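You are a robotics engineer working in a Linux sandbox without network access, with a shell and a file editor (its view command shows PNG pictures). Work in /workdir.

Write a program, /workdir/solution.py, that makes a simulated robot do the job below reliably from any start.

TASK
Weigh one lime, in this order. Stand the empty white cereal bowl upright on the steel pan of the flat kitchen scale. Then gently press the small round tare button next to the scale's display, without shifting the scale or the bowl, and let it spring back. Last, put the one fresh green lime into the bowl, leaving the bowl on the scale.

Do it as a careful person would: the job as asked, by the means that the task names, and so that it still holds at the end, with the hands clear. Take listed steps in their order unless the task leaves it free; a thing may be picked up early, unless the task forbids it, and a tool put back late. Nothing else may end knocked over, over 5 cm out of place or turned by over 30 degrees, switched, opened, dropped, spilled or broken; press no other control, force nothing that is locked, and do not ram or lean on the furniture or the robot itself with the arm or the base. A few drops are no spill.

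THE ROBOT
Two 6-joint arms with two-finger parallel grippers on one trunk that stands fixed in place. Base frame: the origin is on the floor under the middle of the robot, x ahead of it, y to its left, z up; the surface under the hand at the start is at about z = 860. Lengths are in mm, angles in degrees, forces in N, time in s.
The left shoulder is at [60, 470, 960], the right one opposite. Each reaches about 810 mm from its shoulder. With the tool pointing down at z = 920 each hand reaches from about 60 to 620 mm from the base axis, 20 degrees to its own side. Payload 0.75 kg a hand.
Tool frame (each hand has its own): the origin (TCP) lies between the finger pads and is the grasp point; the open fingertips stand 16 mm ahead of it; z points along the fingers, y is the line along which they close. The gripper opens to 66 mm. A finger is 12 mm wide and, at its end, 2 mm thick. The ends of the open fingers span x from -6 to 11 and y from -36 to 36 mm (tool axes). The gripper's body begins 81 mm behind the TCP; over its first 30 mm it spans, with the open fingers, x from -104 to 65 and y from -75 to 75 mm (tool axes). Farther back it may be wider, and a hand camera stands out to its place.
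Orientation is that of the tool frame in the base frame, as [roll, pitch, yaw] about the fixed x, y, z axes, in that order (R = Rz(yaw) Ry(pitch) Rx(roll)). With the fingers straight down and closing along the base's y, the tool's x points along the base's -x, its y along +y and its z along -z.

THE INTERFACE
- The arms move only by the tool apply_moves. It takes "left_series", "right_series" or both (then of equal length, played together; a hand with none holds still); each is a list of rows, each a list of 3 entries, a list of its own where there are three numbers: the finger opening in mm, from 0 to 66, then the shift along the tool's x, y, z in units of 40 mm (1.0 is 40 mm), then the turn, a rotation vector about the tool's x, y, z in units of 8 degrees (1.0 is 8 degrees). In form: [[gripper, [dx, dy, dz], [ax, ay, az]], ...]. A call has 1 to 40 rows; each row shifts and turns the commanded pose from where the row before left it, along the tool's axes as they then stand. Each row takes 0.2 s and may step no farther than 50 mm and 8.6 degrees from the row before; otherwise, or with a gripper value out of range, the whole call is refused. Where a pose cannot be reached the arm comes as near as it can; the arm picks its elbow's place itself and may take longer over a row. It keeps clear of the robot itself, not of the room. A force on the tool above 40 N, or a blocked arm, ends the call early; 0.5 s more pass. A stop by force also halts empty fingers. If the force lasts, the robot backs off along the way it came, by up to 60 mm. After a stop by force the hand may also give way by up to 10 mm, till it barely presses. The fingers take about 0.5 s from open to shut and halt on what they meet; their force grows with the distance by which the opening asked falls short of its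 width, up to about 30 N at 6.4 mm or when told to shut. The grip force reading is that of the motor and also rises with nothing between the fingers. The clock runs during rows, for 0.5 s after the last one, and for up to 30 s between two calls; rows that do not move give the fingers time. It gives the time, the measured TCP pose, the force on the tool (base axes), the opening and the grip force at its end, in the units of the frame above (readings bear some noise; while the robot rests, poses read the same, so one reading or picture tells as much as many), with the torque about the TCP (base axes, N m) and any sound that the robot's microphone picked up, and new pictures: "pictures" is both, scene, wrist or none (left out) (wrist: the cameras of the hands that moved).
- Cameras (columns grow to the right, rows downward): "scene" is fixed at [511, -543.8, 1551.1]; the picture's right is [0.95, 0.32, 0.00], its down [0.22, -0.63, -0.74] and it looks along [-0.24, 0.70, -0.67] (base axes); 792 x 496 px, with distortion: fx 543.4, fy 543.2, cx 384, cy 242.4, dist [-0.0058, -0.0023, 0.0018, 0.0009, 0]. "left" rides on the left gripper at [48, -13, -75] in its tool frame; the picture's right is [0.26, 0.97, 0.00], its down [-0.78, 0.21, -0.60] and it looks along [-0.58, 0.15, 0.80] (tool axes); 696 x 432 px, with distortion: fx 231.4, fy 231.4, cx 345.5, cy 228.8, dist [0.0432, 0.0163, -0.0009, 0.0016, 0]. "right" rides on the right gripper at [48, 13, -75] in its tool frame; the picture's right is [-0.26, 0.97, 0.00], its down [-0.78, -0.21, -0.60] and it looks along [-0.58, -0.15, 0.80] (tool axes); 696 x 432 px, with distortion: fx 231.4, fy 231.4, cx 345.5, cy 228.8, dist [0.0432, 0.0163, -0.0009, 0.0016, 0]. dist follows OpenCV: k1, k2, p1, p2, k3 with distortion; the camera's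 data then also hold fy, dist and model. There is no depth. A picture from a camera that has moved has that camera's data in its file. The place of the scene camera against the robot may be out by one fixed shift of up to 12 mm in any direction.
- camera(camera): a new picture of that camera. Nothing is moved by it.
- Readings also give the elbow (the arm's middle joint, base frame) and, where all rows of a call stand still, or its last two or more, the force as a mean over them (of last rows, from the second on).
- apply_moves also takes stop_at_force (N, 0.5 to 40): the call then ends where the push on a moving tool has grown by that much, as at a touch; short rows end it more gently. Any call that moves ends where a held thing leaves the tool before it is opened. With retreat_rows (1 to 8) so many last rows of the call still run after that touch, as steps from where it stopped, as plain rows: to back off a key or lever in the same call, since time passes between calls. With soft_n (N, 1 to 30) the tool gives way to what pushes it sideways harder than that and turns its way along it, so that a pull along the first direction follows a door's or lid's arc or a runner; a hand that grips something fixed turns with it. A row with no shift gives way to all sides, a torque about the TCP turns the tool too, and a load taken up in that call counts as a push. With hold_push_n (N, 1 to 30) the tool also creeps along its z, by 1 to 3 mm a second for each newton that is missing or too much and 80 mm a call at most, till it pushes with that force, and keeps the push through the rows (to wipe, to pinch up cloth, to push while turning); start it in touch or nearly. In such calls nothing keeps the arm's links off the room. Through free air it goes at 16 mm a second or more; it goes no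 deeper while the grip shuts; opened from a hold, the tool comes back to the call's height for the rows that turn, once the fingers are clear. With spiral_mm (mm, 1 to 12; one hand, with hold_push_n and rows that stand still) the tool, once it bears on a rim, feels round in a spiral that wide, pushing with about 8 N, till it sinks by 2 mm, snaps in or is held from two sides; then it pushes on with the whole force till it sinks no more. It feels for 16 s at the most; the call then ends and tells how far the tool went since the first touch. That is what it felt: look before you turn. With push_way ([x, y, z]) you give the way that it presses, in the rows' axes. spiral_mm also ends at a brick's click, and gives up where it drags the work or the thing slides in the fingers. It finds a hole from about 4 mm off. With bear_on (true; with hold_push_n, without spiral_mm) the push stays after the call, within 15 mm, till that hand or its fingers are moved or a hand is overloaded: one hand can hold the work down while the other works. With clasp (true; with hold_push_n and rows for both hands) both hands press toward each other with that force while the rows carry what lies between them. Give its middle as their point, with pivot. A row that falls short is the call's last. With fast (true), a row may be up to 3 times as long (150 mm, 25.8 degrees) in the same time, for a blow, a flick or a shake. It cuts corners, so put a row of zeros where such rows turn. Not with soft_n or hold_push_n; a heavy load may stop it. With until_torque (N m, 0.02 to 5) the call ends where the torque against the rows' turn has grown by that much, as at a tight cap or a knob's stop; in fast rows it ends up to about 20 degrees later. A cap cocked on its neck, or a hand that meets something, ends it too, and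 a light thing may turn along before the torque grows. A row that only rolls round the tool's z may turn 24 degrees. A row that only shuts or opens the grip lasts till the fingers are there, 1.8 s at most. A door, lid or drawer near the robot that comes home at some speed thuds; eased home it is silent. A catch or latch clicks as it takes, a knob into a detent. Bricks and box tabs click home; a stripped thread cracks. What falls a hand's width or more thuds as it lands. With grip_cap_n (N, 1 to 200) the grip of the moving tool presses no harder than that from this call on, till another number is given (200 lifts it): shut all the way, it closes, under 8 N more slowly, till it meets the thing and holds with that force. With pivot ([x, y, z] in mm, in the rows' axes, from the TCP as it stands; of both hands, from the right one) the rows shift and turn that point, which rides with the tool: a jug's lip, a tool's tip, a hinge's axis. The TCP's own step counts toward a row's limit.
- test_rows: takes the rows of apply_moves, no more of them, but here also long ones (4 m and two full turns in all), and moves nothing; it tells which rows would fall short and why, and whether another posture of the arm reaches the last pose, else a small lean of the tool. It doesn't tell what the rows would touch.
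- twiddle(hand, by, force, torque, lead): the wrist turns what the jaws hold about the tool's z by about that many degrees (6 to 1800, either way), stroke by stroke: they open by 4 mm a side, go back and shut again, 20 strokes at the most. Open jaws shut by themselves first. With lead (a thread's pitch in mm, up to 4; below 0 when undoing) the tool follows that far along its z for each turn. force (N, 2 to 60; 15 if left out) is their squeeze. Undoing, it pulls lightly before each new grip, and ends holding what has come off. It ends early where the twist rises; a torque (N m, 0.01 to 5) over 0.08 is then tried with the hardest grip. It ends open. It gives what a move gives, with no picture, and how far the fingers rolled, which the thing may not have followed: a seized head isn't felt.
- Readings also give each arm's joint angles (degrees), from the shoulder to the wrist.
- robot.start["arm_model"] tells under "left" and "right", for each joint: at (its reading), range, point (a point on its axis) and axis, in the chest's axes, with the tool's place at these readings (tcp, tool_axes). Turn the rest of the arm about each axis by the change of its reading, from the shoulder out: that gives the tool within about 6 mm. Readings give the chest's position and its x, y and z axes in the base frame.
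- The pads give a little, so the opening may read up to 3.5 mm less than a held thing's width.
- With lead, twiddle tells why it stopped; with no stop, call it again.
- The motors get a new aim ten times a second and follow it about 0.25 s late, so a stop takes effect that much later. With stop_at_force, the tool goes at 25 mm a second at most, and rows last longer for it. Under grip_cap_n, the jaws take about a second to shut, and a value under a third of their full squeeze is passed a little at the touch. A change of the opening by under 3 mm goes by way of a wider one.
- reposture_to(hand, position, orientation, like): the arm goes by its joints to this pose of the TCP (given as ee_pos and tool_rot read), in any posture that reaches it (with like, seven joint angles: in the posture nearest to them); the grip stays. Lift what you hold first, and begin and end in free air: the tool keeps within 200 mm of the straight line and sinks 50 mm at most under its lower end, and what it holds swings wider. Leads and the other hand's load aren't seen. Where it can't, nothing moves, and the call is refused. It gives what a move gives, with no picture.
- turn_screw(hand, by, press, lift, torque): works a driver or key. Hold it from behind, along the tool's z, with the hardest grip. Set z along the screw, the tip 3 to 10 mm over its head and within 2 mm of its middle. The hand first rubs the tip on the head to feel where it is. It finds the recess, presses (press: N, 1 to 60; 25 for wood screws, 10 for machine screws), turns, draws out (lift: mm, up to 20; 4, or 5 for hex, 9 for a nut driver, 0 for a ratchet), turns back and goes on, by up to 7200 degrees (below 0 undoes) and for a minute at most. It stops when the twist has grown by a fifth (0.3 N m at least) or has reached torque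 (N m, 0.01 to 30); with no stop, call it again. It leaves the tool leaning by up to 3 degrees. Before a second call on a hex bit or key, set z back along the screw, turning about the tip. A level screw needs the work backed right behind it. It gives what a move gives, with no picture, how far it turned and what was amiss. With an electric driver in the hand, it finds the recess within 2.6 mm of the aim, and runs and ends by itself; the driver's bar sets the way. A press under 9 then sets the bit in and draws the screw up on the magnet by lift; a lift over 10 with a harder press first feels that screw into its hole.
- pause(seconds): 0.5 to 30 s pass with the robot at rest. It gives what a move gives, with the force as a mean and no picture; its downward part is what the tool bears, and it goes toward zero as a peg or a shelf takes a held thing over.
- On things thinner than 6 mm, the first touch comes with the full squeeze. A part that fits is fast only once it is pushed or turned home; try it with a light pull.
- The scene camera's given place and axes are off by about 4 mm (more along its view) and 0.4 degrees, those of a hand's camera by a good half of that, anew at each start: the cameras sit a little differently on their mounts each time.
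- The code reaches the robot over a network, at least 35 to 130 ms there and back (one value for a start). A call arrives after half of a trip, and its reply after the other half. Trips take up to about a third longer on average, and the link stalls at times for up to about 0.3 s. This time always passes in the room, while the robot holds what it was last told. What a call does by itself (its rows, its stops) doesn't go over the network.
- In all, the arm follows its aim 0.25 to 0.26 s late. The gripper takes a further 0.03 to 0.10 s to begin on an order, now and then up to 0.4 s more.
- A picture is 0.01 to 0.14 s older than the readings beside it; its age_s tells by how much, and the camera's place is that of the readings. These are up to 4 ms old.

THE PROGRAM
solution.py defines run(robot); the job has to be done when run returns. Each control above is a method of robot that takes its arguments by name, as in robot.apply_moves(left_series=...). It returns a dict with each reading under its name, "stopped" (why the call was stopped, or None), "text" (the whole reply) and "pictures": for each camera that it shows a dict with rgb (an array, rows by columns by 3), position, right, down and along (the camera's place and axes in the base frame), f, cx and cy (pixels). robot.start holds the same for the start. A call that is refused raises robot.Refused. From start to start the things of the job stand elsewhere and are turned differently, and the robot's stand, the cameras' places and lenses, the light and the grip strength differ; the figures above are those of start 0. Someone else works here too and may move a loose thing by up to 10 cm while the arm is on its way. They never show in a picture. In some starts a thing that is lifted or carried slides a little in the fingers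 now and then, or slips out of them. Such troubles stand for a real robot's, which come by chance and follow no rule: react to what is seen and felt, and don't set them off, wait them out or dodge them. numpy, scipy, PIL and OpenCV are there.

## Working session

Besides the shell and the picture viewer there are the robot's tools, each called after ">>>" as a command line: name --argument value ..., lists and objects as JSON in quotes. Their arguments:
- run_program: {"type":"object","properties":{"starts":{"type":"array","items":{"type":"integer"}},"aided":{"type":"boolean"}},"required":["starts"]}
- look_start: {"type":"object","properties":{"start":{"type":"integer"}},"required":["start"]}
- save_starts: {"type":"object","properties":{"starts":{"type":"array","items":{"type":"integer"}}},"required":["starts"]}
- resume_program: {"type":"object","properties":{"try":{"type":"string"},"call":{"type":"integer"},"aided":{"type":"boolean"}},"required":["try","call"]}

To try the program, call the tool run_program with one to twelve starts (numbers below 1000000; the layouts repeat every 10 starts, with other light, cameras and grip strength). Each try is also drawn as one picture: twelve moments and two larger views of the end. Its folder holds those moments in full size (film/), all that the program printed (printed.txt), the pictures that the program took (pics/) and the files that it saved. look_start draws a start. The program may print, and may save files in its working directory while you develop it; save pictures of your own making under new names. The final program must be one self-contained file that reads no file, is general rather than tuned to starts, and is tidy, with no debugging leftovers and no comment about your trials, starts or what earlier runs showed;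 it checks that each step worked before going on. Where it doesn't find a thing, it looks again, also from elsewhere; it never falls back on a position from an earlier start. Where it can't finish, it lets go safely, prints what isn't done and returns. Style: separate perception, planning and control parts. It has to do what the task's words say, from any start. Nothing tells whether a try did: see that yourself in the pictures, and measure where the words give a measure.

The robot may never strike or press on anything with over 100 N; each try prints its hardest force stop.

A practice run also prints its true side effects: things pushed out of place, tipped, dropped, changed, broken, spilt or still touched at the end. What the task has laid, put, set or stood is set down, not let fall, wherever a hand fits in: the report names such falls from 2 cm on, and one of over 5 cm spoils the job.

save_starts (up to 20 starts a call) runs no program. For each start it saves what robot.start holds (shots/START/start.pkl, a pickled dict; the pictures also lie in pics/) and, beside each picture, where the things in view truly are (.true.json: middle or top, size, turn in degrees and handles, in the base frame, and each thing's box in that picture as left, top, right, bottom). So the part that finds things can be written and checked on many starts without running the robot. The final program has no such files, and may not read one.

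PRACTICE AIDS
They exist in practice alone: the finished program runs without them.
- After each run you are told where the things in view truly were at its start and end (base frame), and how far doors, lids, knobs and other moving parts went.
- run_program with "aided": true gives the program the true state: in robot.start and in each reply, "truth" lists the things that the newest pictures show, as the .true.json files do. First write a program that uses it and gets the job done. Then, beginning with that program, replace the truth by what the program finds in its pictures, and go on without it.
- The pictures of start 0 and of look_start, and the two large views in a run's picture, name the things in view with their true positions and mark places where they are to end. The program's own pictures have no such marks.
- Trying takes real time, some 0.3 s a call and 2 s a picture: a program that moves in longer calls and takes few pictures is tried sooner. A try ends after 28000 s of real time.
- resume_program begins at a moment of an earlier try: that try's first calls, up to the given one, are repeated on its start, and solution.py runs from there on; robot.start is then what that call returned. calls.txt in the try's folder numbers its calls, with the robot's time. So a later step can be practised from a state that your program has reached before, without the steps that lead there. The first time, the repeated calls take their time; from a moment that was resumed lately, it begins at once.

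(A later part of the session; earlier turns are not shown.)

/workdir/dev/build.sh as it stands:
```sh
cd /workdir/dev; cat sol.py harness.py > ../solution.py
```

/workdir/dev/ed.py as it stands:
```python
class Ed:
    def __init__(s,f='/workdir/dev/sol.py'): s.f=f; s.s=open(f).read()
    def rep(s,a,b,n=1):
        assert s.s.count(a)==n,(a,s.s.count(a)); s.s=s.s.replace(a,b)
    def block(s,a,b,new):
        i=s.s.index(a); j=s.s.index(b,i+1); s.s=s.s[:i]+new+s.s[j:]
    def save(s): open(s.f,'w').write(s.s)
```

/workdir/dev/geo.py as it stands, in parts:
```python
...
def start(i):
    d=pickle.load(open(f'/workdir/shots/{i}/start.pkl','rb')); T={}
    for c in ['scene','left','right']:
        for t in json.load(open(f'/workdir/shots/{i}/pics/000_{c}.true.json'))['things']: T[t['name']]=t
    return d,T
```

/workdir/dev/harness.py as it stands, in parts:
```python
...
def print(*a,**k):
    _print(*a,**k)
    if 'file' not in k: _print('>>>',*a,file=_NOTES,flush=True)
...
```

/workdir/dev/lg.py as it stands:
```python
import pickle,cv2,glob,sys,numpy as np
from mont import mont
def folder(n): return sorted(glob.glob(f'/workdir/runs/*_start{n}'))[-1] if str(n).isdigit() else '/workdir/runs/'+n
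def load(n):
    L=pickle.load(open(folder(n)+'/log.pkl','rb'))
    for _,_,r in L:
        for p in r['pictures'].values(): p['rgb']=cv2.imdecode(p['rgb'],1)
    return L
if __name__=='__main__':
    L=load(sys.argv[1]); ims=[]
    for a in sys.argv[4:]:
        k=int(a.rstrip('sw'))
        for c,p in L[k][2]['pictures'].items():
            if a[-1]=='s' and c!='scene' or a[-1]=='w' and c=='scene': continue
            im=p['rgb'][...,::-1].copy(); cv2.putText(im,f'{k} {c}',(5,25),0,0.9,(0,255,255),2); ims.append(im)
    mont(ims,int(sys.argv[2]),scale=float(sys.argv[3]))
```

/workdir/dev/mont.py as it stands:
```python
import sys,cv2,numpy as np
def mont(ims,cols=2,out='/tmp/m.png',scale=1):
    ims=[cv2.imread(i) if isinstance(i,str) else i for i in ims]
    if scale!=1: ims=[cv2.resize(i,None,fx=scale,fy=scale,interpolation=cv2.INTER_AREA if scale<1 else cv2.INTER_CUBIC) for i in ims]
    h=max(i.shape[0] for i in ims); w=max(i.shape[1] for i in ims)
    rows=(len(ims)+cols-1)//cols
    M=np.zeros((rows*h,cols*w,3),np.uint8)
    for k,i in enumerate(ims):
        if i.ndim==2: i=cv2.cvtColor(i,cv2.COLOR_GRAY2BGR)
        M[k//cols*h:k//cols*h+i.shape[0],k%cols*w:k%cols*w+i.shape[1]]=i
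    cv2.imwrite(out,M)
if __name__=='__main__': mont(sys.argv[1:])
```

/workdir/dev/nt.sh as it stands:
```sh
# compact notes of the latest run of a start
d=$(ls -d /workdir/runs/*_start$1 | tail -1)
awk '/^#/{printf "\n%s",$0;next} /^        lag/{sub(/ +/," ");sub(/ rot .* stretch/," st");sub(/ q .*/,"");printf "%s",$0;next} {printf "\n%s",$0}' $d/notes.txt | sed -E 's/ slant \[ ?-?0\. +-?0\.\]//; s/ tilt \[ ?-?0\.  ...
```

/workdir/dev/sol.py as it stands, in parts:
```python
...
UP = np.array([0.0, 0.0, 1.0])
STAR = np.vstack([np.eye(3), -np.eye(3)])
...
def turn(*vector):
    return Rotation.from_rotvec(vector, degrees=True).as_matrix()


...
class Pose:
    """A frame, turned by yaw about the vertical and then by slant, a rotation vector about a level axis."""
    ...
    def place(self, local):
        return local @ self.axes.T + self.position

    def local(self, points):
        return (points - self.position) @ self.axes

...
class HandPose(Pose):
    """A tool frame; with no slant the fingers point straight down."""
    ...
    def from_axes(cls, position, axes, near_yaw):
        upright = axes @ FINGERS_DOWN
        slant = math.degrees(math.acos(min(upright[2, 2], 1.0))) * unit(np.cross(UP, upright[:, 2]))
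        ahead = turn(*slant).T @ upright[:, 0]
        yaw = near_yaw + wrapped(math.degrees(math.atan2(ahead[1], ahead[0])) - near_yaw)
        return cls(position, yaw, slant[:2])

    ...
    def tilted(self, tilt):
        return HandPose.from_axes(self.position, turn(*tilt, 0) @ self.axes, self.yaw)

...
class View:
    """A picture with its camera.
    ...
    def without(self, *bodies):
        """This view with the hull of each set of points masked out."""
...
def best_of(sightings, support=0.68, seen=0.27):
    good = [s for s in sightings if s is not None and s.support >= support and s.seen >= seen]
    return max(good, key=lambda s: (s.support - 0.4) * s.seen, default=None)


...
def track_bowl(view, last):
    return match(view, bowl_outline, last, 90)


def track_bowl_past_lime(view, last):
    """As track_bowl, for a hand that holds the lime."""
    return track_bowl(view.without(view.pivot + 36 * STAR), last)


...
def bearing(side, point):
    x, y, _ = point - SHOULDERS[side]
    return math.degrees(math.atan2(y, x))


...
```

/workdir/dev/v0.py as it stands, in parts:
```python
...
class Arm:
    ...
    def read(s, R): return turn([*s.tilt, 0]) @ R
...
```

View /tmp/m.png

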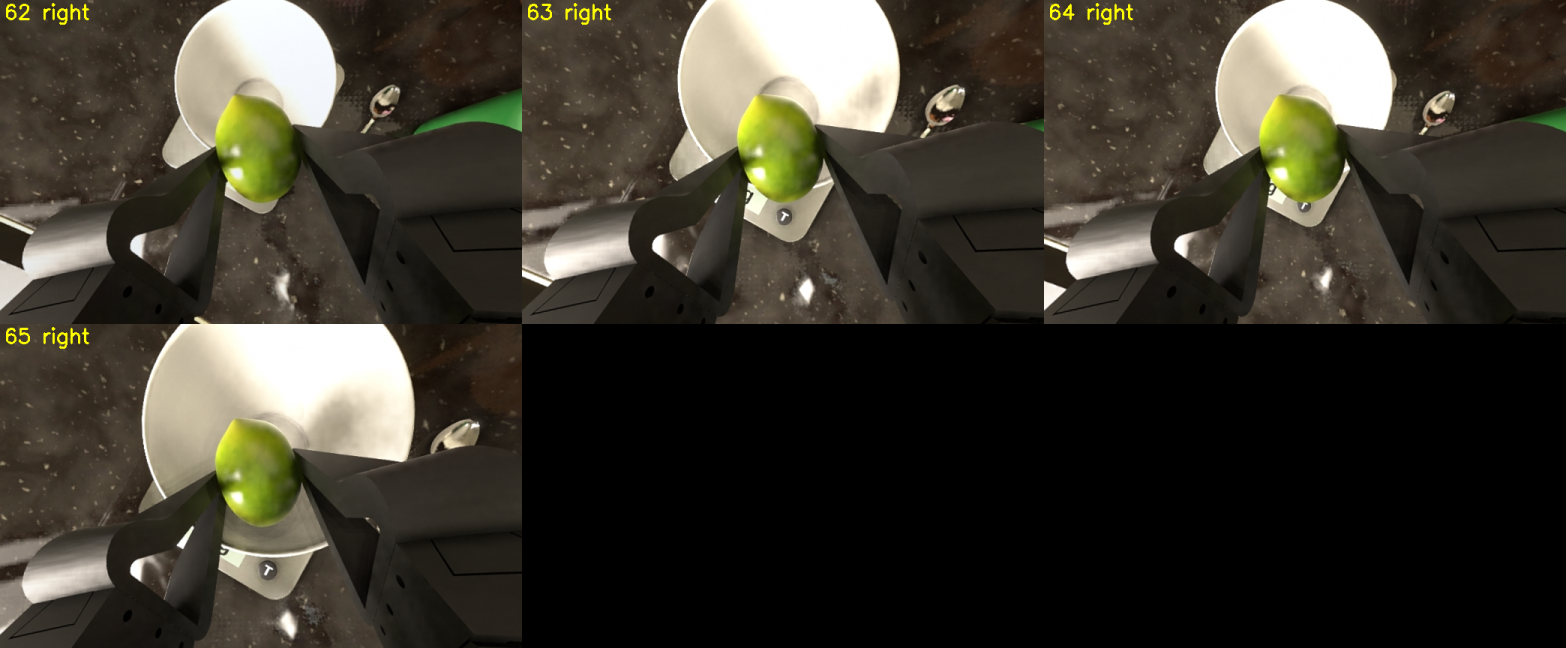

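```bash
cd /workdir/dev; cat > t8.py <<'E'
import sys,glob,re,os
from multiprocessing import Pool
from lg import load
from sol import *
class H: pass
def one(d):
    n=os.path.basename(d); L=load(n); notes=open(d+'/notes.txt').read()
    out=[]
    # lime grip: hand and tilt
    m=list(re.finditer(r'track_lime: \[(.*?)\] yaw \S+ slant \[.*?\] tilt \[(.*?)\]',notes))
    if not m: return ''
    lime=np.array(m[-1].group(1).split(),float); tilt0=np.array(m[-1].group(2).split(),float)
    k0=int(re.findall(r'#(\d+) t',notes[:m[-1].start()])[-1]); side='left' if 'left_series' in L[k0][1] else 'right'
    def hand(r,tilt,doubt):
        h=H(); ax=Rotation.from_euler('xyz',r[side+'_tool_rot'],degrees=True).as_matrix()
        h.reading=HandPose.from_axes(np.array(r[side+'_ee_pos']),ax,0); h.tilt=tilt; h.doubt=doubt; h.opening=r[side+'_gripper_width']; return h
    kg=next(k for k in range(k0,len(L)) if L[k][2][side+'_gripper_width']<55)
    tl=lambda r,nm:np.array(next(t['centre'] for t in r['truth'] if t['name']==nm))
    loc=hand(L[kg][2],tilt0,1).reading.tilted(-tilt0).local(lime)*[1,0,1]
    looks=[k for k in range(kg,len(L)) if side in L[k][2]['pictures'] and L[k][2][side+'_gripper_width']<50]
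    for doubt in (1.2,3.0,6.0):
        tilt=tilt0; last=Pose(tl(L[looks[0]][2],'cereal bowl')+30*UP); o=f'{n} {doubt} t0{tilt0}'; dd=doubt
        for k in looks:
            r=L[k][2]; h=hand(r,tilt,dd); s=track_bowl_past_lime(View(r['pictures'][side],h),last)
            if not s: o+=' | None'; continue
            last=s; tilt=s.tilt; dd=min(doubt,2.0) if doubt>1.2 else 1.2
            rel=h.reading.tilted(-tilt).place(loc)-s.position; true=tl(r,'lime')-tl(r,'cereal bowl')-34*UP
            e=(true-rel)@turn(0,0,bearing(side,s.position))
            o+=f' | {s.support:.2f} t{np.round(tilt,1)} e{np.round(e)}'
        out.append(o)
    return '\n'.join(out)
np.set_printoptions(suppress=True)
if __name__=='__main__':
    with Pool(4) as p:
        for o in p.map(one,sorted(glob.glob('/workdir/runs/'+sys.argv[1]+'_*'))): print(o)
E
nproc; python3 t8.py 012
```

```text
2
012_start13 1.2 t0[ 0.6 -1.8] | 0.79 t[ 0.5 -1.9] e[ 2. -1. -4.] | 1.00 t[ 0.7 -1.9] e[-1.  2.  1.] | 0.95 t[ 0.8 -1.7] e[0. 1. 0.]
012_start13 3.0 t0[ 0.6 -1.8] | None | None | 0.69 t[-0.1 -3.1] e[-0. -5. -6.]
012_start13 6.0 t0[ 0.6 -1.8] | 0.72 t[-1.3 -3.1] e[-2. -1. -8.] | 0.98 t[-0.6 -3. ] e[-3.  3. -0.] | 0.90 t[ 0.2 -2. ] e[-0.  2. -0.]
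012_start18 1.2 t0[-1.7  1.4] | 0.76 t[-2.   1.5] e[-4.  6. -2.] | 0.80 t[-1.9  1.6] e[-4.  5. -3.] | 0.85 t[-1.5  1.6] e[-2.  7. -2.] | 0.85 t[-1.2  1.6] e[ 1.  3. -4.]
012_start18 3.0 t0[-1.7  1.4] | 1.00 t[1.2 4.4] e[-1. -3. -3.] | 1.00 t[2.  4.9] e[-1. -3. -3.] | 1.00 t[1.9 5. ] e[-0. -3. -3.] | 1.00 t[1.6 6. ] e[ 2. -2. -3.]
012_start18 6.0 t0[-1.7  1.4] | 1.00 t[1.6 5.5] e[ 1. -5. -2.] | 1.00 t[2.  5.5] e[-0. -4. -2.] | 1.00 t[1.8 5.4] e[ 1. -3. -2.] | 1.00 t[1.6 6.1] e[ 2. -2. -2.]
012_start24 1.2 t0[-1.3  0.4] | 0.91 t[-1.3  0.4] e[ 2.  2. -4.] | 1.00 t[-1.4  0.3] e[ 0.  2. -4.] | 0.97 t[-1.4  0.6] e[ 2.  2. -6.]
012_start24 3.0 t0[-1.3  0.4] | 0.91 t[-1.3  0.3] e[ 2.  2. -4.] | 1.00 t[-1.7  0.1] e[ 0.  2. -4.] | 1.00 t[-1.5  0.9] e[ 2.  1. -5.]
012_start24 6.0 t0[-1.3  0.4] | 0.91 t[-1.4  0.1] e[ 2.  2. -4.] | 1.00 t[-1.7 -0.1] e[ 0.  2. -4.] | 0.97 t[-1.5  0.7] e[ 2.  2. -5.]
012_start26 1.2 t0[-0.8  1.1] | 0.89 t[-0.5  1.1] e[-5.  8. -3.] | 0.93 t[-0.4  1.2] e[-5.  6. -3.] | 1.00 t[-0.5  1.2] e[-6.  5. -2.]
012_start26 3.0 t0[-0.8  1.1] | 0.89 t[0.5 1.2] e[-6.  7. -4.] | 0.93 t[0.8 1.4] e[-6.  5. -4.] | 0.89 t[0.9 1.4] e[-6.  4. -2.]
012_start26 6.0 t0[-0.8  1.1] | 0.93 t[1.7 1.4] e[-7.  5. -5.] | 0.93 t[1.9 1.5] e[-7.  4. -4.] | 0.97 t[1.9 1.6] e[-7.  3. -2.]
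012_start27 1.2 t0[-1.1 -1.7] | 1.00 t[-1.1 -1.9] e[-4. -3. -1.] | 1.00 t[-1.2 -1.8] e[-4. -2. -1.] | 0.97 t[-1.2 -1.7] e[-4. -2. -2.]
012_start27 3.0 t0[-1.1 -1.7] | 0.96 t[-1.1 -2.5] e[-5. -2. -1.] | 1.00 t[-1.3 -2.4] e[-5. -2. -1.] | 0.97 t[-1.3 -2. ] e[-4. -2. -2.]
012_start27 6.0 t0[-1.1 -1.7] | 0.98 t[-1.4 -3.4] e[-6. -0. -1.] | 0.98 t[-1.6 -3.2] e[-6. -0. -1.] | 0.97 t[-1.6 -2.7] e[-5. -1. -2.]
012_start28 1.2 t0[0.2 2. ] | 0.93 t[0.6 2.1] e[-0.  3. -3.] | 1.00 t[1.  2.2] e[ 0.  2. -4.] | 0.98 t[1.2 2.8] e[ 3.  1. -3.]
012_start28 3.0 t0[0.2 2. ] | 1.00 t[1.9 4. ] e[ 2. -2. -4.] | 1.00 t[2.2 4.4] e[ 2. -1. -3.] | 1.00 t[2.4 4.7] e[ 3. -1. -3.]
012_start28 6.0 t0[0.2 2. ] | 1.00 t[2.4 6.7] e[ 6. -6. -2.] | 0.91 t[2.3 6.5] e[ 4. -3. -1.] | 1.00 t[2.2 6.9] e[ 5. -2. -2.]
012_start29 1.2 t0[ 0.3 -1. ] | 1.00 t[ 0.4 -1.1] e[-5.  1. -1.] | 0.91 t[ 0.3 -1.1] e[-5. -1. -2.] | 0.87 t[ 0.3 -1. ] e[-5. -2. -1.]
012_start29 3.0 t0[ 0.3 -1. ] | 1.00 t[ 0.7 -1.4] e[-6.  1. -2.] | 0.93 t[ 0.5 -1.4] e[-6. -1. -2.] | 0.87 t[ 0.4 -1.2] e[-6. -2. -1.]
012_start29 6.0 t0[ 0.3 -1. ] | 1.00 t[ 1.  -2.2] e[-7.  1. -2.] | 0.94 t[ 0.8 -2.1] e[-6. -1. -2.] | 0.87 t[ 0.7 -1.8] e[-6. -1. -1.]
012_start30 1.2 t0[-4.1  0.5] | 1.00 t[-4.7  0.2] e[-1.  3.  1.] | 0.98 t[-4.5  0.2] e[-1.  1.  1.] | 0.98 t[-4.3 -0.1] e[-2.  1.  0.]
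012_start30 3.0 t0[-4.1  0.5] | 1.00 t[-5.  0.] e[-1.  4.  2.] | 0.98 t[-4.4  0.1] e[-1.  1.  0.] | 0.98 t[-4.2 -0.3] e[-2.  1.  0.]
012_start30 6.0 t0[-4.1  0.5] | 1.00 t[-5.1 -0. ] e[-1.  4.  2.] | 0.98 t[-4.5  0. ] e[-1.  1.  0.] | 0.98 t[-4.2 -0.3] e[-2.  1.  0.]
012_start31 1.2 t0[1.2 0.2] | 0.94 t[1.4 0.1] e[ 7.  3. -3.] | 1.00 t[ 1.4 -0. ] e[ 6.  3. -3.] | 0.97 t[1.4 0.2] e[ 6.  1. -3.]
012_start31 3.0 t0[1.2 0.2] | 0.94 t[ 2.3 -0.5] e[ 5.  2. -3.] | 1.00 t[ 2.1 -0.7] e[ 5.  3. -4.] | 1.00 t[ 2.3 -0.2] e[ 5.  1. -4.]
012_start31 6.0 t0[1.2 0.2] | 0.94 t[ 3.5 -1.6] e[ 2.  2. -4.] | 1.00 t[ 3.4 -1.7] e[ 3.  3. -5.] | 1.00 t[ 3.6 -1.5] e[ 3.  1. -4.]
012_start32 1.2 t0[1.1 0.3] | 0.92 t[1.  0.4] e[-2.  5.  0.] | 0.98 t[0.9 0.4] e[-1.  4.  1.] | 1.00 t[1.1 0.5] e[ 0.  2. -1.]
012_start32 3.0 t0[1.1 0.3] | 0.92 t[0.8 0.6] e[-1.  5.  0.] | 0.95 t[0.5 0.7] e[-0.  4.  1.] | 1.00 t[0.8 1. ] e[ 1.  2. -0.]
012_start32 6.0 t0[1.1 0.3] | 0.90 t[0.4 1.1] e[-0.  5.  1.] | 0.98 t[0.1 1.1] e[0. 4. 1.] | 1.00 t[0.4 1.5] e[ 1.  2. -0.]
012_start5 1.2 t0[-0.9 -0.9] | 1.00 t[-1.4 -0.9] e[ 1. -0. -2.] | 0.88 t[-1.5 -0.7] e[-0. -1. -1.] | 1.00 t[-1.7 -0.6] e[-1. -0. -1.]
012_start5 3.0 t0[-0.9 -0.9] | 1.00 t[-2.4 -0.6] e[ 3.  1. -1.] | 0.89 t[-2.3 -0.6] e[ 1. -0. -0.] | 0.95 t[-2.3 -0.5] e[-0.  0. -1.]
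012_start5 6.0 t0[-0.9 -0.9] | 1.00 t[-3.  -0.1] e[4. 1. 0.] | 0.91 t[-2.6 -0.4] e[ 1. -0.  0.] | 0.95 t[-2.4 -0.4] e[-0.  0. -1.]
012_start9 1.2 t0[ 0.9 -0.3] | 1.00 t[ 1.1 -0.2] e[-5.  2. -3.] | 0.85 t[ 1.1 -0.2] e[-7.  2. -2.] | 1.00 t[ 1.  -0.2] e[-6.  2. -1.]
012_start9 3.0 t0[ 0.9 -0.3] | 1.00 t[1.5 0.1] e[-5.  1. -3.] | 0.87 t[ 1.3 -0.1] e[-7.  2. -2.] | 1.00 t[ 1.1 -0.1] e[-6.  2. -1.]
012_start9 6.0 t0[ 0.9 -0.3] | 1.00 t[1.8 1.2] e[-4. -0. -3.] | 0.93 t[1.8 1.3] e[-5. -0. -2.] | 0.92 t[1.6 1.1] e[-6.  1. -1.]
```

```bash
cd /workdir/dev; cat > t9.py <<'E'
import sys,glob,re,os,pickle,numpy as np
for d in sorted(sum((glob.glob('/workdir/runs/'+a+'_*') for a in sys.argv[1:]),[])):
    L=pickle.load(open(d+'/log.pkl','rb')); notes=open(d+'/notes.txt').read()
    lag={int(a):np.array(b.split(),float) for a,b in re.findall(r'#(\d+) t[^\n]*\n\s+lag \[(.*?)\]',notes)}
    o=''
    for i,(n,k,r) in enumerate(L):
        if 'left_series' in k and 1.2<r['left_gripper_width']<22 and len(k['left_series'])<=2 and i in lag:
            b=[t for t in r.get('truth',[]) if t['name']=='cereal bowl']
            if b:
                b=b[0]; t=np.radians(b['tilt']); low=b['centre'][2]-34*np.cos(t)-33*np.sin(t)-878
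                o+=f" {lag[i][2]:.0f}/{r['left_mean force'][2] if 'left_mean force' in r else r['left_ft_force'][2]:.0f}"+(f"*{b['tilt']}" if low<1 else '')
    print(os.path.basename(d),o)
E
python3 t9.py 011 012; sh nt.sh 28 | grep -B3 -A3 "track_scale: None"
```

```text
011_start0  -14/-8 -13/-3 -10/3 -14/2 -15/2 -13/2 -13/2 -12/5*1 -10/8*0 -7/8*0 -4/11*1 -0/12*1 3/14*1
011_start13  -15/-9 -14/-4 -11/4 -12/4 -12/4 -12/3 -12/1 -10/4*2 -9/5*1 -7/11*0 -4/12*1 -0/14*1 3/16*1
011_start16  -3/5 -3/4 -3/5*0 -3/4*0 -4/3*1 -4/4*0 -4/5*0 -2/7*0 2/11*0 -14/-8 -12/3 -14/3 -16/3 -15/3 -16/2 -12/4 -12/5*1 -11/6*0 -8/12*0 -4/11*0 -1/14*1 2/15*1
011_start17  -14/-7 -10/2 -11/2 -12/3 -13/2 -11/4 -11/2*3 -8/4*3 -7/7*1 -6/10*0 -3/12*0 1/14*0
011_start18  -16/-8 -12/1 -10/4 -12/5 -12/4 -12/6*5 -12/5*2 -10/6*2 -8/7*0 -6/13*0 -2/14*1 1/15*1
011_start24  -3/4*5 -4/4*5 -3/5*5 -2/5*5 -2/4*5 -2/5*5 -0/7*4 1/9*3 2/10*1 -15/-8 -11/2 -12/4 -12/3 -14/4*7 -11/6*6 -10/6*5 -9/7*3 -11/8*0 -8/10*0 -4/11*0 -1/13*0 3/14*0
011_start5  -15/-5 -8/3*9 -10/3*9 -9/4*9 -9/4*9 -9/4*9 -7/5*8 -4/9*8 -2/11*7 1/12*7 -16/-8 -12/2 -16/3 -16/3 -15/3*8 -13/7*7 -11/9*6 -8/10*6 -5/11*5 -3/12*5 0/14*4 2/15*4
011_start9  -15/-9 -12/2 -13/4 -14/3 -14/4 -14/3 -13/5*1 -12/10*0 -8/10*1 -5/12*1 -2/14*1 2/14*2
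012_start13  -16/-9 -13/2 -12/4 -12/3 -11/3 -12/5 -10/4 -10/5 -10/5 -10/4*2 -7/6*2 -4/11*3 -2/14*4 2/14*4
012_start18  -16/-8 -12/1 -10/4 -10/4 -10/5 -11/4 -9/4 -10/5 -9/4 -9/4 -6/6*3 -4/9*3 -3/11*1 0/12*1 4/15*1
012_start24  -16/-8 -13/0 -10/3 -13/3 -13/3 -14/3 -11/4 -10/3*3 -8/5*3 -6/7*2 -4/11*2 -1/13*2 2/14*3
012_start26  -15/-8 -12/-1 -11/3 -12/4 -14/2 -13/3 -11/3 -12/2*2 -10/6*2 -8/8*3 -5/11*3 -2/12*4 1/13*4
012_start27  -14/-5 -13/-1 -10/3 -11/4 -12/3 -9/3 -10/3 -8/4*4 -6/7*4 -4/10*2 -1/12*1 2/12*2
012_start28  -16/-8 -16/-5 -12/4 -12/4 -13/4 -14/4 -13/3 -11/5*2 -10/8*1 -7/10*2 -4/12*2 -2/13*4 2/15*4
012_start29  -16/-8 -13/-1 -10/4 -12/3 -11/3 -14/4 -10/3 -9/4 -9/4 -8/6*3 -4/10*3 -2/12*4 2/13*5
012_start30  -16/-7 -14/-1 -11/4 -13/3 -15/3 -13/3 -11/2 -13/3 -11/1 -10/2 -9/5*2 -6/5*1 -6/10*0
012_start31  -16/-9 -14/-2 -10/3 -9/4 -12/4 -10/3 -9/4 -12/3*2 -9/4*2 -6/6*1 -4/12*1 -2/13*2 1/14*3
012_start32  -14/-8 -10/1 -11/3 -11/4 -10/4 -9/4 -9/4 -9/5*4 -7/5*5 -4/8*7 -2/10*9 -2/9*15 3/14*15
012_start5  -15/-8 -12/2 -16/2 -15/4 -12/3 -17/4*4 -14/8*4 -12/8*4 -9/9*4 -6/12*4 -2/11*4 1/12*4
012_start9  -16/-9 -14/-4 -14/3 -14/2 -14/4 -13/3 -14/3 -13/2 -11/8*3 -8/10*3 -5/12*4 -1/13*4 2/15*5
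#39 t69.9 r n5 [425.5, -49.0, 953.1] F[1.3, 2.3, 6.4] w0.0/25.5 ['right'] lag [-2.2 0.5 -3.7] st 523
 track_scale: [536.9 9.5 878.9] yaw -6.8 tilt [-0.2 2. ] sup 0.94 seen 0.49 (0.3s)
#40 t71.8 r n4 [433.9, -44.2, 917.6] F[-9.9, -10.0, 1.3] w0.0/26.5 ['right'] lag [-5.1 -2.5 -8. ] st 525
 track_scale: None
#41 t73.9 r n5 [413.2, -70.9, 932.9] F[14.3, 15.9, -1.0] w0.0/25.7 ['right'] lag [ 0.7 0.7 -25.1] st 498
 track_scale: None
#42 t76.0 r n5 [413.8, -38.5, 987.5] F[-14.8, -17.0, -6.1] w0.0/26.1 ['right'] lag [-2.1 -0.9 -8.7] st 538
 track_scale: [532.8 10.1 878.1] yaw -6.3 tilt [0.2 2. ] sup 0.86 seen 0.65 (0.4s)
#43 t78.7 r n8 [442.8, -33.6, 913.4] F[3.2, 4.7, 6.5] w0.0/26.1 lag [-1.5 -0.4 -2.2] st 530
```

```bash
cd /workdir/dev; cat > p3.py <<'E'
from ed import Ed
e=Ed()
e.rep("WALL_SLOPE = 24.0","WALL_SLOPE = 22.5")
e.rep("np.clip(self.lag[2], -4, 1.5) + 4.5","np.clip(self.lag[2], -7, 1.5) + 4.5")
e.rep('''    """As track_bowl, for a hand that holds the lime."""
    return track_bowl(view.without(view.pivot + 36 * STAR), last)
''','''    """As track_bowl, for a hand that holds the lime; now turned about, it may be tilted otherwise than before."""
    view = view.without(view.pivot + 36 * STAR)
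    bowl = track_bowl(view, last)
    if bowl and bowl.support > 0.94:
        return bowl
    view.tilt_doubt = 3.5
    return best_of((bowl, track_bowl(view, last)))
''')
e.save()
E
python3 p3.py && sh build.sh && python3 -c "import sol"
```

```text
(no output)
```

>>> run_program --starts '[18,33,34,35,36,37,38,39,40,41,42,43]' --aided true

```text
start 18: the program ran to its end; ended at 118 s after 66 calls; force stops 0; side effects: none; picture: runs/013_start18/film.png
truly, at the start (base frame, mm): cereal bowl middle [490.0, 230.0, 894.0], turned -90.0 degrees; kitchen scale pan top [548.0, 30.0, 878.0], turned -90.0 degrees; kitchen scale tare button middle [444.0, -25.0, 879.0], slid to -0.0 (shut 0.0, open 2.0); lime middle [302.0, -168.0, 883.0], turned 123.0 degrees; kitchen scale middle [530.0, 30.0, 869.0], turned -90.0 degrees; teaspoon middle [580.0, -110.0, 867.0], turned -5.0 degrees; mug middle [600.0, -220.0, 907.0], turned -130.0 degrees; measuring jug middle [610.0, 400.0, 932.0], turned -120.0 degrees; mug middle [560.0, -340.0, 907.0], turned -160.0 degrees
truly, at the end (base frame, mm): cereal bowl middle [541.0, 20.0, 912.0], turned -108.0 degrees; kitchen scale pan top [548.0, 30.0, 878.0], turned -90.0 degrees; kitchen scale tare button middle [444.0, -25.0, 879.0], slid to -0.0 (shut 0.0, open 2.0); lime middle [551.0, 32.0, 910.0], turned -125.0 degrees; mug middle [560.0, -340.0, 907.0], turned -160.0 degrees; measuring jug middle [610.0, 400.0, 932.0], turned -120.0 degrees; mug middle [600.0, -220.0, 907.0], turned -130.0 degrees
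truly, parts that move: kitchen scale tare button slides from 0 (shut) to 2 (open) mm: -0 at the start, -0 to 2 on the way, -0 at the end
Done: the bowl is on the scale, tared, with the lime in it.

start 33: the program ran to its end; ended at 135 s after 69 calls; force stops 0; side effects: none; picture: runs/013_start33/film.png
truly, at the start (base frame, mm): cereal bowl middle [490.0, 230.0, 894.0], turned -90.0 degrees; kitchen scale pan top [548.0, 30.0, 878.0], turned -90.0 degrees; kitchen scale tare button middle [444.0, -25.0, 879.0], slid to -0.0 (shut 0.0, open 2.0); lime middle [282.0, -59.0, 883.0], turned 122.0 degrees; kitchen scale middle [530.0, 30.0, 869.0], turned -90.0 degrees; teaspoon middle [580.0, -110.0, 867.0], turned -5.0 degrees; mug middle [600.0, -220.0, 907.0], turned -130.0 degrees; measuring jug middle [610.0, 400.0, 932.0], turned -120.0 degrees
truly, at the end (base frame, mm): cereal bowl middle [550.0, 31.0, 912.0], turned -113.0 degrees; kitchen scale tare button middle [444.0, -25.0, 879.0], slid to -0.0 (shut 0.0, open 2.0); lime middle [564.0, 16.0, 911.0], turned -45.0 degrees; mug middle [560.0, -340.0, 907.0], turned -160.0 degrees; measuring jug middle [610.0, 400.0, 932.0], turned -120.0 degrees; mug middle [600.0, -220.0, 907.0], turned -130.0 degrees
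truly, parts that move: kitchen scale tare button slides from 0 (shut) to 2 (open) mm: -0 at the start, -0 to 2 on the way, -0 at the end
Done: the bowl is on the scale, tared, with the lime in it.

start 34: the program ran to its end; ended at 125 s after 69 calls; force stops 0; side effects: none; picture: runs/013_start34/film.png
truly, at the start (base frame, mm): cereal bowl middle [440.0, 180.0, 894.0], turned -90.0 degrees; kitchen scale pan top [498.0, -20.0, 878.0], turned -90.0 degrees; kitchen scale tare button middle [394.0, -75.0, 879.0], slid to -0.0 (shut 0.0, open 2.0); lime middle [431.0, -272.0, 883.0], turned 146.0 degrees; kitchen scale middle [480.0, -20.0, 869.0], turned -90.0 degrees; mug middle [550.0, -270.0, 907.0], turned -130.0 degrees; teaspoon middle [530.0, -160.0, 867.0], turned -5.0 degrees; measuring jug middle [560.0, 350.0, 932.0], turned -120.0 degrees; mug middle [510.0, -390.0, 907.0], turned -160.0 degrees
truly, at the end (base frame, mm): cereal bowl middle [498.0, -22.0, 912.0], turned -104.0 degrees; kitchen scale pan top [498.0, -20.0, 878.0], turned -90.0 degrees; kitchen scale tare button middle [394.0, -75.0, 879.0], slid to -0.0 (shut 0.0, open 2.0); lime middle [511.0, -13.0, 909.0], turned -134.0 degrees; mug middle [510.0, -390.0, 907.0], turned -160.0 degrees; measuring jug middle [560.0, 350.0, 932.0], turned -120.0 degrees; mug middle [550.0, -270.0, 907.0], turned -130.0 degrees; teaspoon middle [530.0, -160.0, 867.0], turned -5.0 degrees; kitchen scale middle [480.0, -20.0, 869.0], turned -90.0 degrees
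truly, parts that move: kitchen scale tare button slides from 0 (shut) to 2 (open) mm: -0 at the start, -0 to 2 on the way, -0 at the end
Done: the bowl is on the scale, tared, with the lime in it.

start 35: the program ran to its end; ended at 110 s after 65 calls; force stops 0; side effects: none; picture: runs/013_start35/film.png
truly, at the start (base frame, mm): cereal bowl middle [490.0, 180.0, 894.0], turned -90.0 degrees; kitchen scale pan top [548.0, -20.0, 878.0], turned -90.0 degrees; kitchen scale tare button middle [444.0, -75.0, 879.0], slid to -0.0 (shut 0.0, open 2.0); lime middle [340.0, -230.0, 883.0], turned -170.0 degrees; kitchen scale middle [530.0, -20.0, 869.0], turned -90.0 degrees; teaspoon middle [580.0, -160.0, 867.0], turned -5.0 degrees; mug middle [600.0, -270.0, 907.0], turned -130.0 degrees
truly, at the end (base frame, mm): cereal bowl middle [549.0, -22.0, 912.0], turned -102.0 degrees; kitchen scale tare button middle [444.0, -75.0, 879.0], slid to -0.0 (shut 0.0, open 2.0); lime middle [557.0, -7.0, 910.0], turned -141.0 degrees; mug middle [560.0, -390.0, 907.0], turned -160.0 degrees; measuring jug middle [610.0, 350.0, 932.0], turned -120.0 degrees; mug middle [600.0, -270.0, 907.0], turned -130.0 degrees; teaspoon middle [580.0, -160.0, 867.0], turned -5.0 degrees
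truly, parts that move: kitchen scale tare button slides from 0 (shut) to 2 (open) mm: -0 at the start, -0 to 2 on the way, -0 at the end
Done: the bowl is on the scale, tared, with the lime in it.

start 36: the program ran to its end; ended at 117 s after 63 calls; force stops 0; side effects: none; picture: runs/013_start36/film.png
truly, at the start (base frame, mm): cereal bowl middle [440.0, 180.0, 894.0], turned -90.0 degrees; kitchen scale pan top [498.0, -20.0, 878.0], turned -90.0 degrees; kitchen scale tare button middle [394.0, -75.0, 879.0], slid to -0.0 (shut 0.0, open 2.0); lime middle [381.0, -233.0, 883.0], turned -155.0 degrees; kitchen scale middle [480.0, -20.0, 869.0], turned -90.0 degrees; measuring jug middle [560.0, 350.0, 932.0], turned -120.0 degrees; teaspoon middle [530.0, -160.0, 867.0], turned -5.0 degrees; mug middle [550.0, -270.0, 907.0], turned -130.0 degrees; mug middle [510.0, -390.0, 907.0], turned -160.0 degrees
truly, at the end (base frame, mm): cereal bowl middle [498.0, -20.0, 912.0], turned -104.0 degrees; kitchen scale pan top [498.0, -20.0, 878.0], turned -90.0 degrees; kitchen scale tare button middle [394.0, -75.0, 879.0], slid to -0.0 (shut 0.0, open 2.0); lime middle [507.0, -10.0, 909.0], turned 58.0 degrees; mug middle [510.0, -390.0, 907.0], turned -160.0 degrees; measuring jug middle [560.0, 350.0, 932.0], turned -120.0 degrees; mug middle [550.0, -270.0, 907.0], turned -130.0 degrees; teaspoon middle [530.0, -160.0, 867.0], turned -5.0 degrees; kitchen scale middle [480.0, -20.0, 869.0], turned -90.0 degrees
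truly, parts that move: kitchen scale tare button slides from 0 (shut) to 2 (open) mm: -0 at the start, -0 to 1.6 on the way, -0 at the end; kettle switch turns from 0 (shut) to 14 (open) degrees: 0 at the start, 0 to 0 on the way, 0 at the end
Done: the bowl is on the scale, tared, with the lime in it.

start 37: the program ran to its end; ended at 112 s after 63 calls; force stops 0; side effects: none; picture: runs/013_start37/film.png
truly, at the start (base frame, mm): cereal bowl middle [440.0, 180.0, 894.0], turned -90.0 degrees; kitchen scale pan top [498.0, -20.0, 878.0], turned -90.0 degrees; kitchen scale tare button middle [394.0, -75.0, 879.0], slid to -0.0 (shut 0.0, open 2.0); lime middle [295.0, -225.0, 883.0], turned -6.0 degrees; kitchen scale middle [480.0, -20.0, 869.0], turned -90.0 degrees; teaspoon middle [530.0, -160.0, 867.0], turned -5.0 degrees; mug middle [550.0, -270.0, 907.0], turned -130.0 degrees; measuring jug middle [560.0, 350.0, 932.0], turned -120.0 degrees; mug middle [510.0, -390.0, 907.0], turned -160.0 degrees
truly, at the end (base frame, mm): cereal bowl middle [499.0, -22.0, 912.0], turned -100.0 degrees; kitchen scale tare button middle [394.0, -75.0, 879.0], slid to -0.0 (shut 0.0, open 2.0); lime middle [510.0, -14.0, 909.0], turned 38.0 degrees; mug middle [510.0, -390.0, 907.0], turned -160.0 degrees; measuring jug middle [560.0, 350.0, 932.0], turned -120.0 degrees; mug middle [550.0, -270.0, 907.0], turned -130.0 degrees; teaspoon middle [530.0, -160.0, 867.0], turned -5.0 degrees; kitchen scale middle [480.0, -20.0, 869.0], turned -90.0 degrees
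truly, parts that move: kitchen scale tare button slides from 0 (shut) to 2 (open) mm: -0 at the start, -0 to 2 on the way, -0 at the end
Done: the bowl is on the scale, tared, with the lime in it.

start 38: the program ran to its end; ended at 116 s after 65 calls; force stops 0; side effects: none; picture: runs/013_start38/film.png
truly, at the start (base frame, mm): cereal bowl middle [490.0, 230.0, 894.0], turned -90.0 degrees; kitchen scale pan top [548.0, 30.0, 878.0], turned -90.0 degrees; kitchen scale tare button middle [444.0, -25.0, 879.0], slid to -0.0 (shut 0.0, open 2.0); lime middle [302.0, -168.0, 883.0], turned 123.0 degrees; kitchen scale middle [530.0, 30.0, 869.0], turned -90.0 degrees; teaspoon middle [580.0, -110.0, 867.0], turned -5.0 degrees; mug middle [600.0, -220.0, 907.0], turned -130.0 degrees; measuring jug middle [610.0, 400.0, 932.0], turned -120.0 degrees
truly, at the end (base frame, mm): cereal bowl middle [543.0, 21.0, 912.0], turned -108.0 degrees; kitchen scale pan top [548.0, 30.0, 878.0], turned -90.0 degrees; kitchen scale tare button middle [444.0, -25.0, 879.0], slid to -0.0 (shut 0.0, open 2.0); lime middle [554.0, 35.0, 910.0], turned -130.0 degrees; mug middle [560.0, -340.0, 907.0], turned -160.0 degrees; measuring jug middle [610.0, 400.0, 932.0], turned -120.0 degrees; mug middle [600.0, -220.0, 907.0], turned -130.0 degrees
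truly, parts that move: kitchen scale tare button slides from 0 (shut) to 2 (open) mm: -0 at the start, -0 to 2 on the way, -0 at the end
Done: the bowl is on the scale, tared, with the lime in it.

start 39: the program ran to its end; ended at 129 s after 74 calls; force stops 0; side effects: none; picture: runs/013_start39/film.png
truly, at the start (base frame, mm): cereal bowl middle [440.0, 180.0, 894.0], turned -90.0 degrees; kitchen scale pan top [498.0, -20.0, 878.0], turned -90.0 degrees; kitchen scale tare button middle [394.0, -75.0, 879.0], slid to -0.0 (shut 0.0, open 2.0); lime middle [283.0, -53.0, 883.0], turned -172.0 degrees; kitchen scale middle [480.0, -20.0, 869.0], turned -90.0 degrees; measuring jug middle [560.0, 350.0, 932.0], turned -120.0 degrees; teaspoon middle [530.0, -160.0, 867.0], turned -5.0 degrees; mug middle [550.0, -270.0, 907.0], turned -130.0 degrees
truly, at the end (base frame, mm): cereal bowl middle [497.0, -19.0, 912.0], turned -105.0 degrees; kitchen scale pan top [498.0, -20.0, 878.0], turned -90.0 degrees; kitchen scale tare button middle [394.0, -75.0, 879.0], slid to -0.0 (shut 0.0, open 2.0); lime middle [507.0, -9.0, 910.0], turned 59.0 degrees; mug middle [510.0, -390.0, 907.0], turned -160.0 degrees; measuring jug middle [560.0, 350.0, 932.0], turned -120.0 degrees; mug middle [550.0, -270.0, 907.0], turned -130.0 degrees; teaspoon middle [530.0, -160.0, 867.0], turned -5.0 degrees; kitchen scale middle [480.0, -20.0, 869.0], turned -90.0 degrees
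truly, parts that move: kitchen scale tare button slides from 0 (shut) to 2 (open) mm: -0 at the start, -0 to 2 on the way, -0 at the end
Done: the bowl is on the scale, tared, with the lime in it.

start 40: the program ran to its end; ended at 273 s after 132 calls; force stops 0; side effects: none; picture: runs/013_start40/film.png
truly, at the start (base frame, mm): cereal bowl middle [490.0, 230.0, 894.0], turned -90.0 degrees; kitchen scale pan top [548.0, 30.0, 878.0], turned -90.0 degrees; kitchen scale tare button middle [444.0, -25.0, 879.0], slid to -0.0 (shut 0.0, open 2.0); lime middle [423.0, -167.0, 883.0], turned -149.0 degrees; kitchen scale middle [530.0, 30.0, 869.0], turned -90.0 degrees; teaspoon middle [580.0, -110.0, 867.0], turned -5.0 degrees; mug middle [600.0, -220.0, 907.0], turned -130.0 degrees; measuring jug middle [610.0, 400.0, 932.0], turned -120.0 degrees; mug middle [560.0, -340.0, 907.0], turned -160.0 degrees
truly, at the end (base frame, mm): cereal bowl middle [540.0, 21.0, 912.0], turned -104.0 degrees; kitchen scale pan top [548.0, 30.0, 878.0], turned -90.0 degrees; kitchen scale tare button middle [444.0, -25.0, 879.0], slid to -0.0 (shut 0.0, open 2.0); lime middle [423.0, -167.0, 883.0], turned -149.0 degrees; mug middle [560.0, -340.0, 907.0], turned -160.0 degrees; measuring jug middle [610.0, 400.0, 932.0], turned -120.0 degrees; mug middle [600.0, -220.0, 907.0], turned -130.0 degrees
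truly, parts that move: kitchen scale tare button slides from 0 (shut) to 2 (open) mm: -0 at the start, -0 to -0 on the way, -0 at the end
Setback: the right hand's camera lost sight of its goal.
Setback: the right hand's camera lost sight of its goal.
Setback: the right hand's camera lost sight of its goal.
Setback: the right hand's camera lost sight of its goal.
Setback: the right hand's camera lost sight of its goal.
Setback: the right hand's camera lost sight of its goal.
Setback: the right hand's camera lost sight of its goal.
Setback: the right hand's camera lost sight of its goal.
Setback: the right hand's camera lost sight of its goal.
Setback: the right hand's camera lost sight of its goal.
Setback: the right hand's camera lost sight of its goal.
Setback: the right hand's camera lost sight of its goal.
Setback: the right hand's camera lost sight of its goal.
Setback: the right hand's camera lost sight of its goal.
Setback: the right hand's camera lost sight of its goal.
Setback: the right hand's camera lost sight of its goal.
Not done: the scale is not tared; the lime is not in the bowl.

start 41: the program ran to its end; ended at 110 s after 65 calls; force stops 0; side effects: none; picture: runs/013_start41/film.png
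truly, at the start (base frame, mm): cereal bowl middle [440.0, 180.0, 894.0], turned -90.0 degrees; kitchen scale pan top [498.0, -20.0, 878.0], turned -90.0 degrees; kitchen scale tare button middle [394.0, -75.0, 879.0], slid to -0.0 (shut 0.0, open 2.0); lime middle [294.0, -253.0, 883.0], turned 163.0 degrees; kitchen scale middle [480.0, -20.0, 869.0], turned -90.0 degrees; teaspoon middle [530.0, -160.0, 867.0], turned -5.0 degrees; mug middle [550.0, -270.0, 907.0], turned -130.0 degrees; measuring jug middle [560.0, 350.0, 932.0], turned -120.0 degrees; mug middle [510.0, -390.0, 907.0], turned -160.0 degrees
truly, at the end (base frame, mm): cereal bowl middle [504.0, -15.0, 912.0], turned -96.0 degrees; kitchen scale tare button middle [394.0, -75.0, 879.0], slid to -0.0 (shut 0.0, open 2.0); lime middle [518.0, -7.0, 909.0], turned -136.0 degrees; mug middle [510.0, -390.0, 907.0], turned -160.0 degrees; measuring jug middle [560.0, 350.0, 932.0], turned -120.0 degrees; mug middle [550.0, -270.0, 907.0], turned -130.0 degrees; teaspoon middle [530.0, -160.0, 867.0], turned -5.0 degrees; kitchen scale middle [480.0, -20.0, 869.0], turned -90.0 degrees
truly, parts that move: kitchen scale tare button slides from 0 (shut) to 2 (open) mm: -0 at the start, -0 to 2 on the way, -0 at the end
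Done: the bowl is on the scale, tared, with the lime in it.

start 42: the program ran to its end; ended at 115 s after 63 calls; force stops 0; side effects: none; picture: runs/013_start42/film.png
truly, at the start (base frame, mm): cereal bowl middle [440.0, 180.0, 894.0], turned -90.0 degrees; kitchen scale pan top [498.0, -20.0, 878.0], turned -90.0 degrees; kitchen scale tare button middle [394.0, -75.0, 879.0], slid to -0.0 (shut 0.0, open 2.0); lime middle [406.0, -253.0, 883.0], turned -101.0 degrees; kitchen scale middle [480.0, -20.0, 869.0], turned -90.0 degrees; teaspoon middle [530.0, -160.0, 867.0], turned -5.0 degrees; mug middle [550.0, -270.0, 907.0], turned -130.0 degrees; measuring jug middle [560.0, 350.0, 932.0], turned -120.0 degrees; mug middle [510.0, -390.0, 907.0], turned -160.0 degrees
truly, at the end (base frame, mm): cereal bowl middle [500.0, -23.0, 912.0], turned -99.0 degrees; kitchen scale pan top [498.0, -20.0, 878.0], turned -90.0 degrees; kitchen scale tare button middle [394.0, -75.0, 879.0], slid to -0.0 (shut 0.0, open 2.0); lime middle [516.0, -18.0, 909.0], turned 38.0 degrees; mug middle [510.0, -390.0, 907.0], turned -160.0 degrees; measuring jug middle [560.0, 350.0, 932.0], turned -120.0 degrees; mug middle [550.0, -270.0, 907.0], turned -130.0 degrees; teaspoon middle [530.0, -160.0, 867.0], turned -5.0 degrees; kitchen scale middle [480.0, -20.0, 869.0], turned -90.0 degrees
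truly, parts that move: kitchen scale tare button slides from 0 (shut) to 2 (open) mm: -0 at the start, -0 to 2 on the way, -0 at the end; kettle switch turns from 0 (shut) to 14 (open) degrees: 0 at the start, 0 to 0 on the way, 0 at the end
Done: the bowl is on the scale, tared, with the lime in it.

start 43: the program ran to its end; ended at 289 s after 141 calls; force stops 0; side effects: none; picture: runs/013_start43/film.png
truly, at the start (base frame, mm): cereal bowl middle [490.0, 230.0, 894.0], turned -90.0 degrees; kitchen scale pan top [548.0, 30.0, 878.0], turned -90.0 degrees; kitchen scale tare button middle [444.0, -25.0, 879.0], slid to -0.0 (shut 0.0, open 2.0); lime middle [282.0, -59.0, 883.0], turned 122.0 degrees; kitchen scale middle [530.0, 30.0, 869.0], turned -90.0 degrees; teaspoon middle [580.0, -110.0, 867.0], turned -5.0 degrees; mug middle [600.0, -220.0, 907.0], turned -130.0 degrees; measuring jug middle [610.0, 400.0, 932.0], turned -120.0 degrees
truly, at the end (base frame, mm): cereal bowl middle [553.0, 29.0, 912.0], turned -72.0 degrees; kitchen scale tare button middle [444.0, -25.0, 879.0], slid to -0.0 (shut 0.0, open 2.0); lime middle [561.0, 26.0, 909.0], turned 10.0 degrees; mug middle [560.0, -340.0, 907.0], turned -160.0 degrees; measuring jug middle [610.0, 400.0, 932.0], turned -120.0 degrees; mug middle [600.0, -220.0, 907.0], turned -130.0 degrees; lid middle [580.0, -640.0, 1061.0], turned -82.0 degrees
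truly, parts that move: kitchen scale tare button slides from 0 (shut) to 2 (open) mm: -0 at the start, -0 to 2 on the way, -0 at the end
Setback: the bowl was moved off the pan.
Done: the bowl is on the scale, tared, with the lime in it.
```

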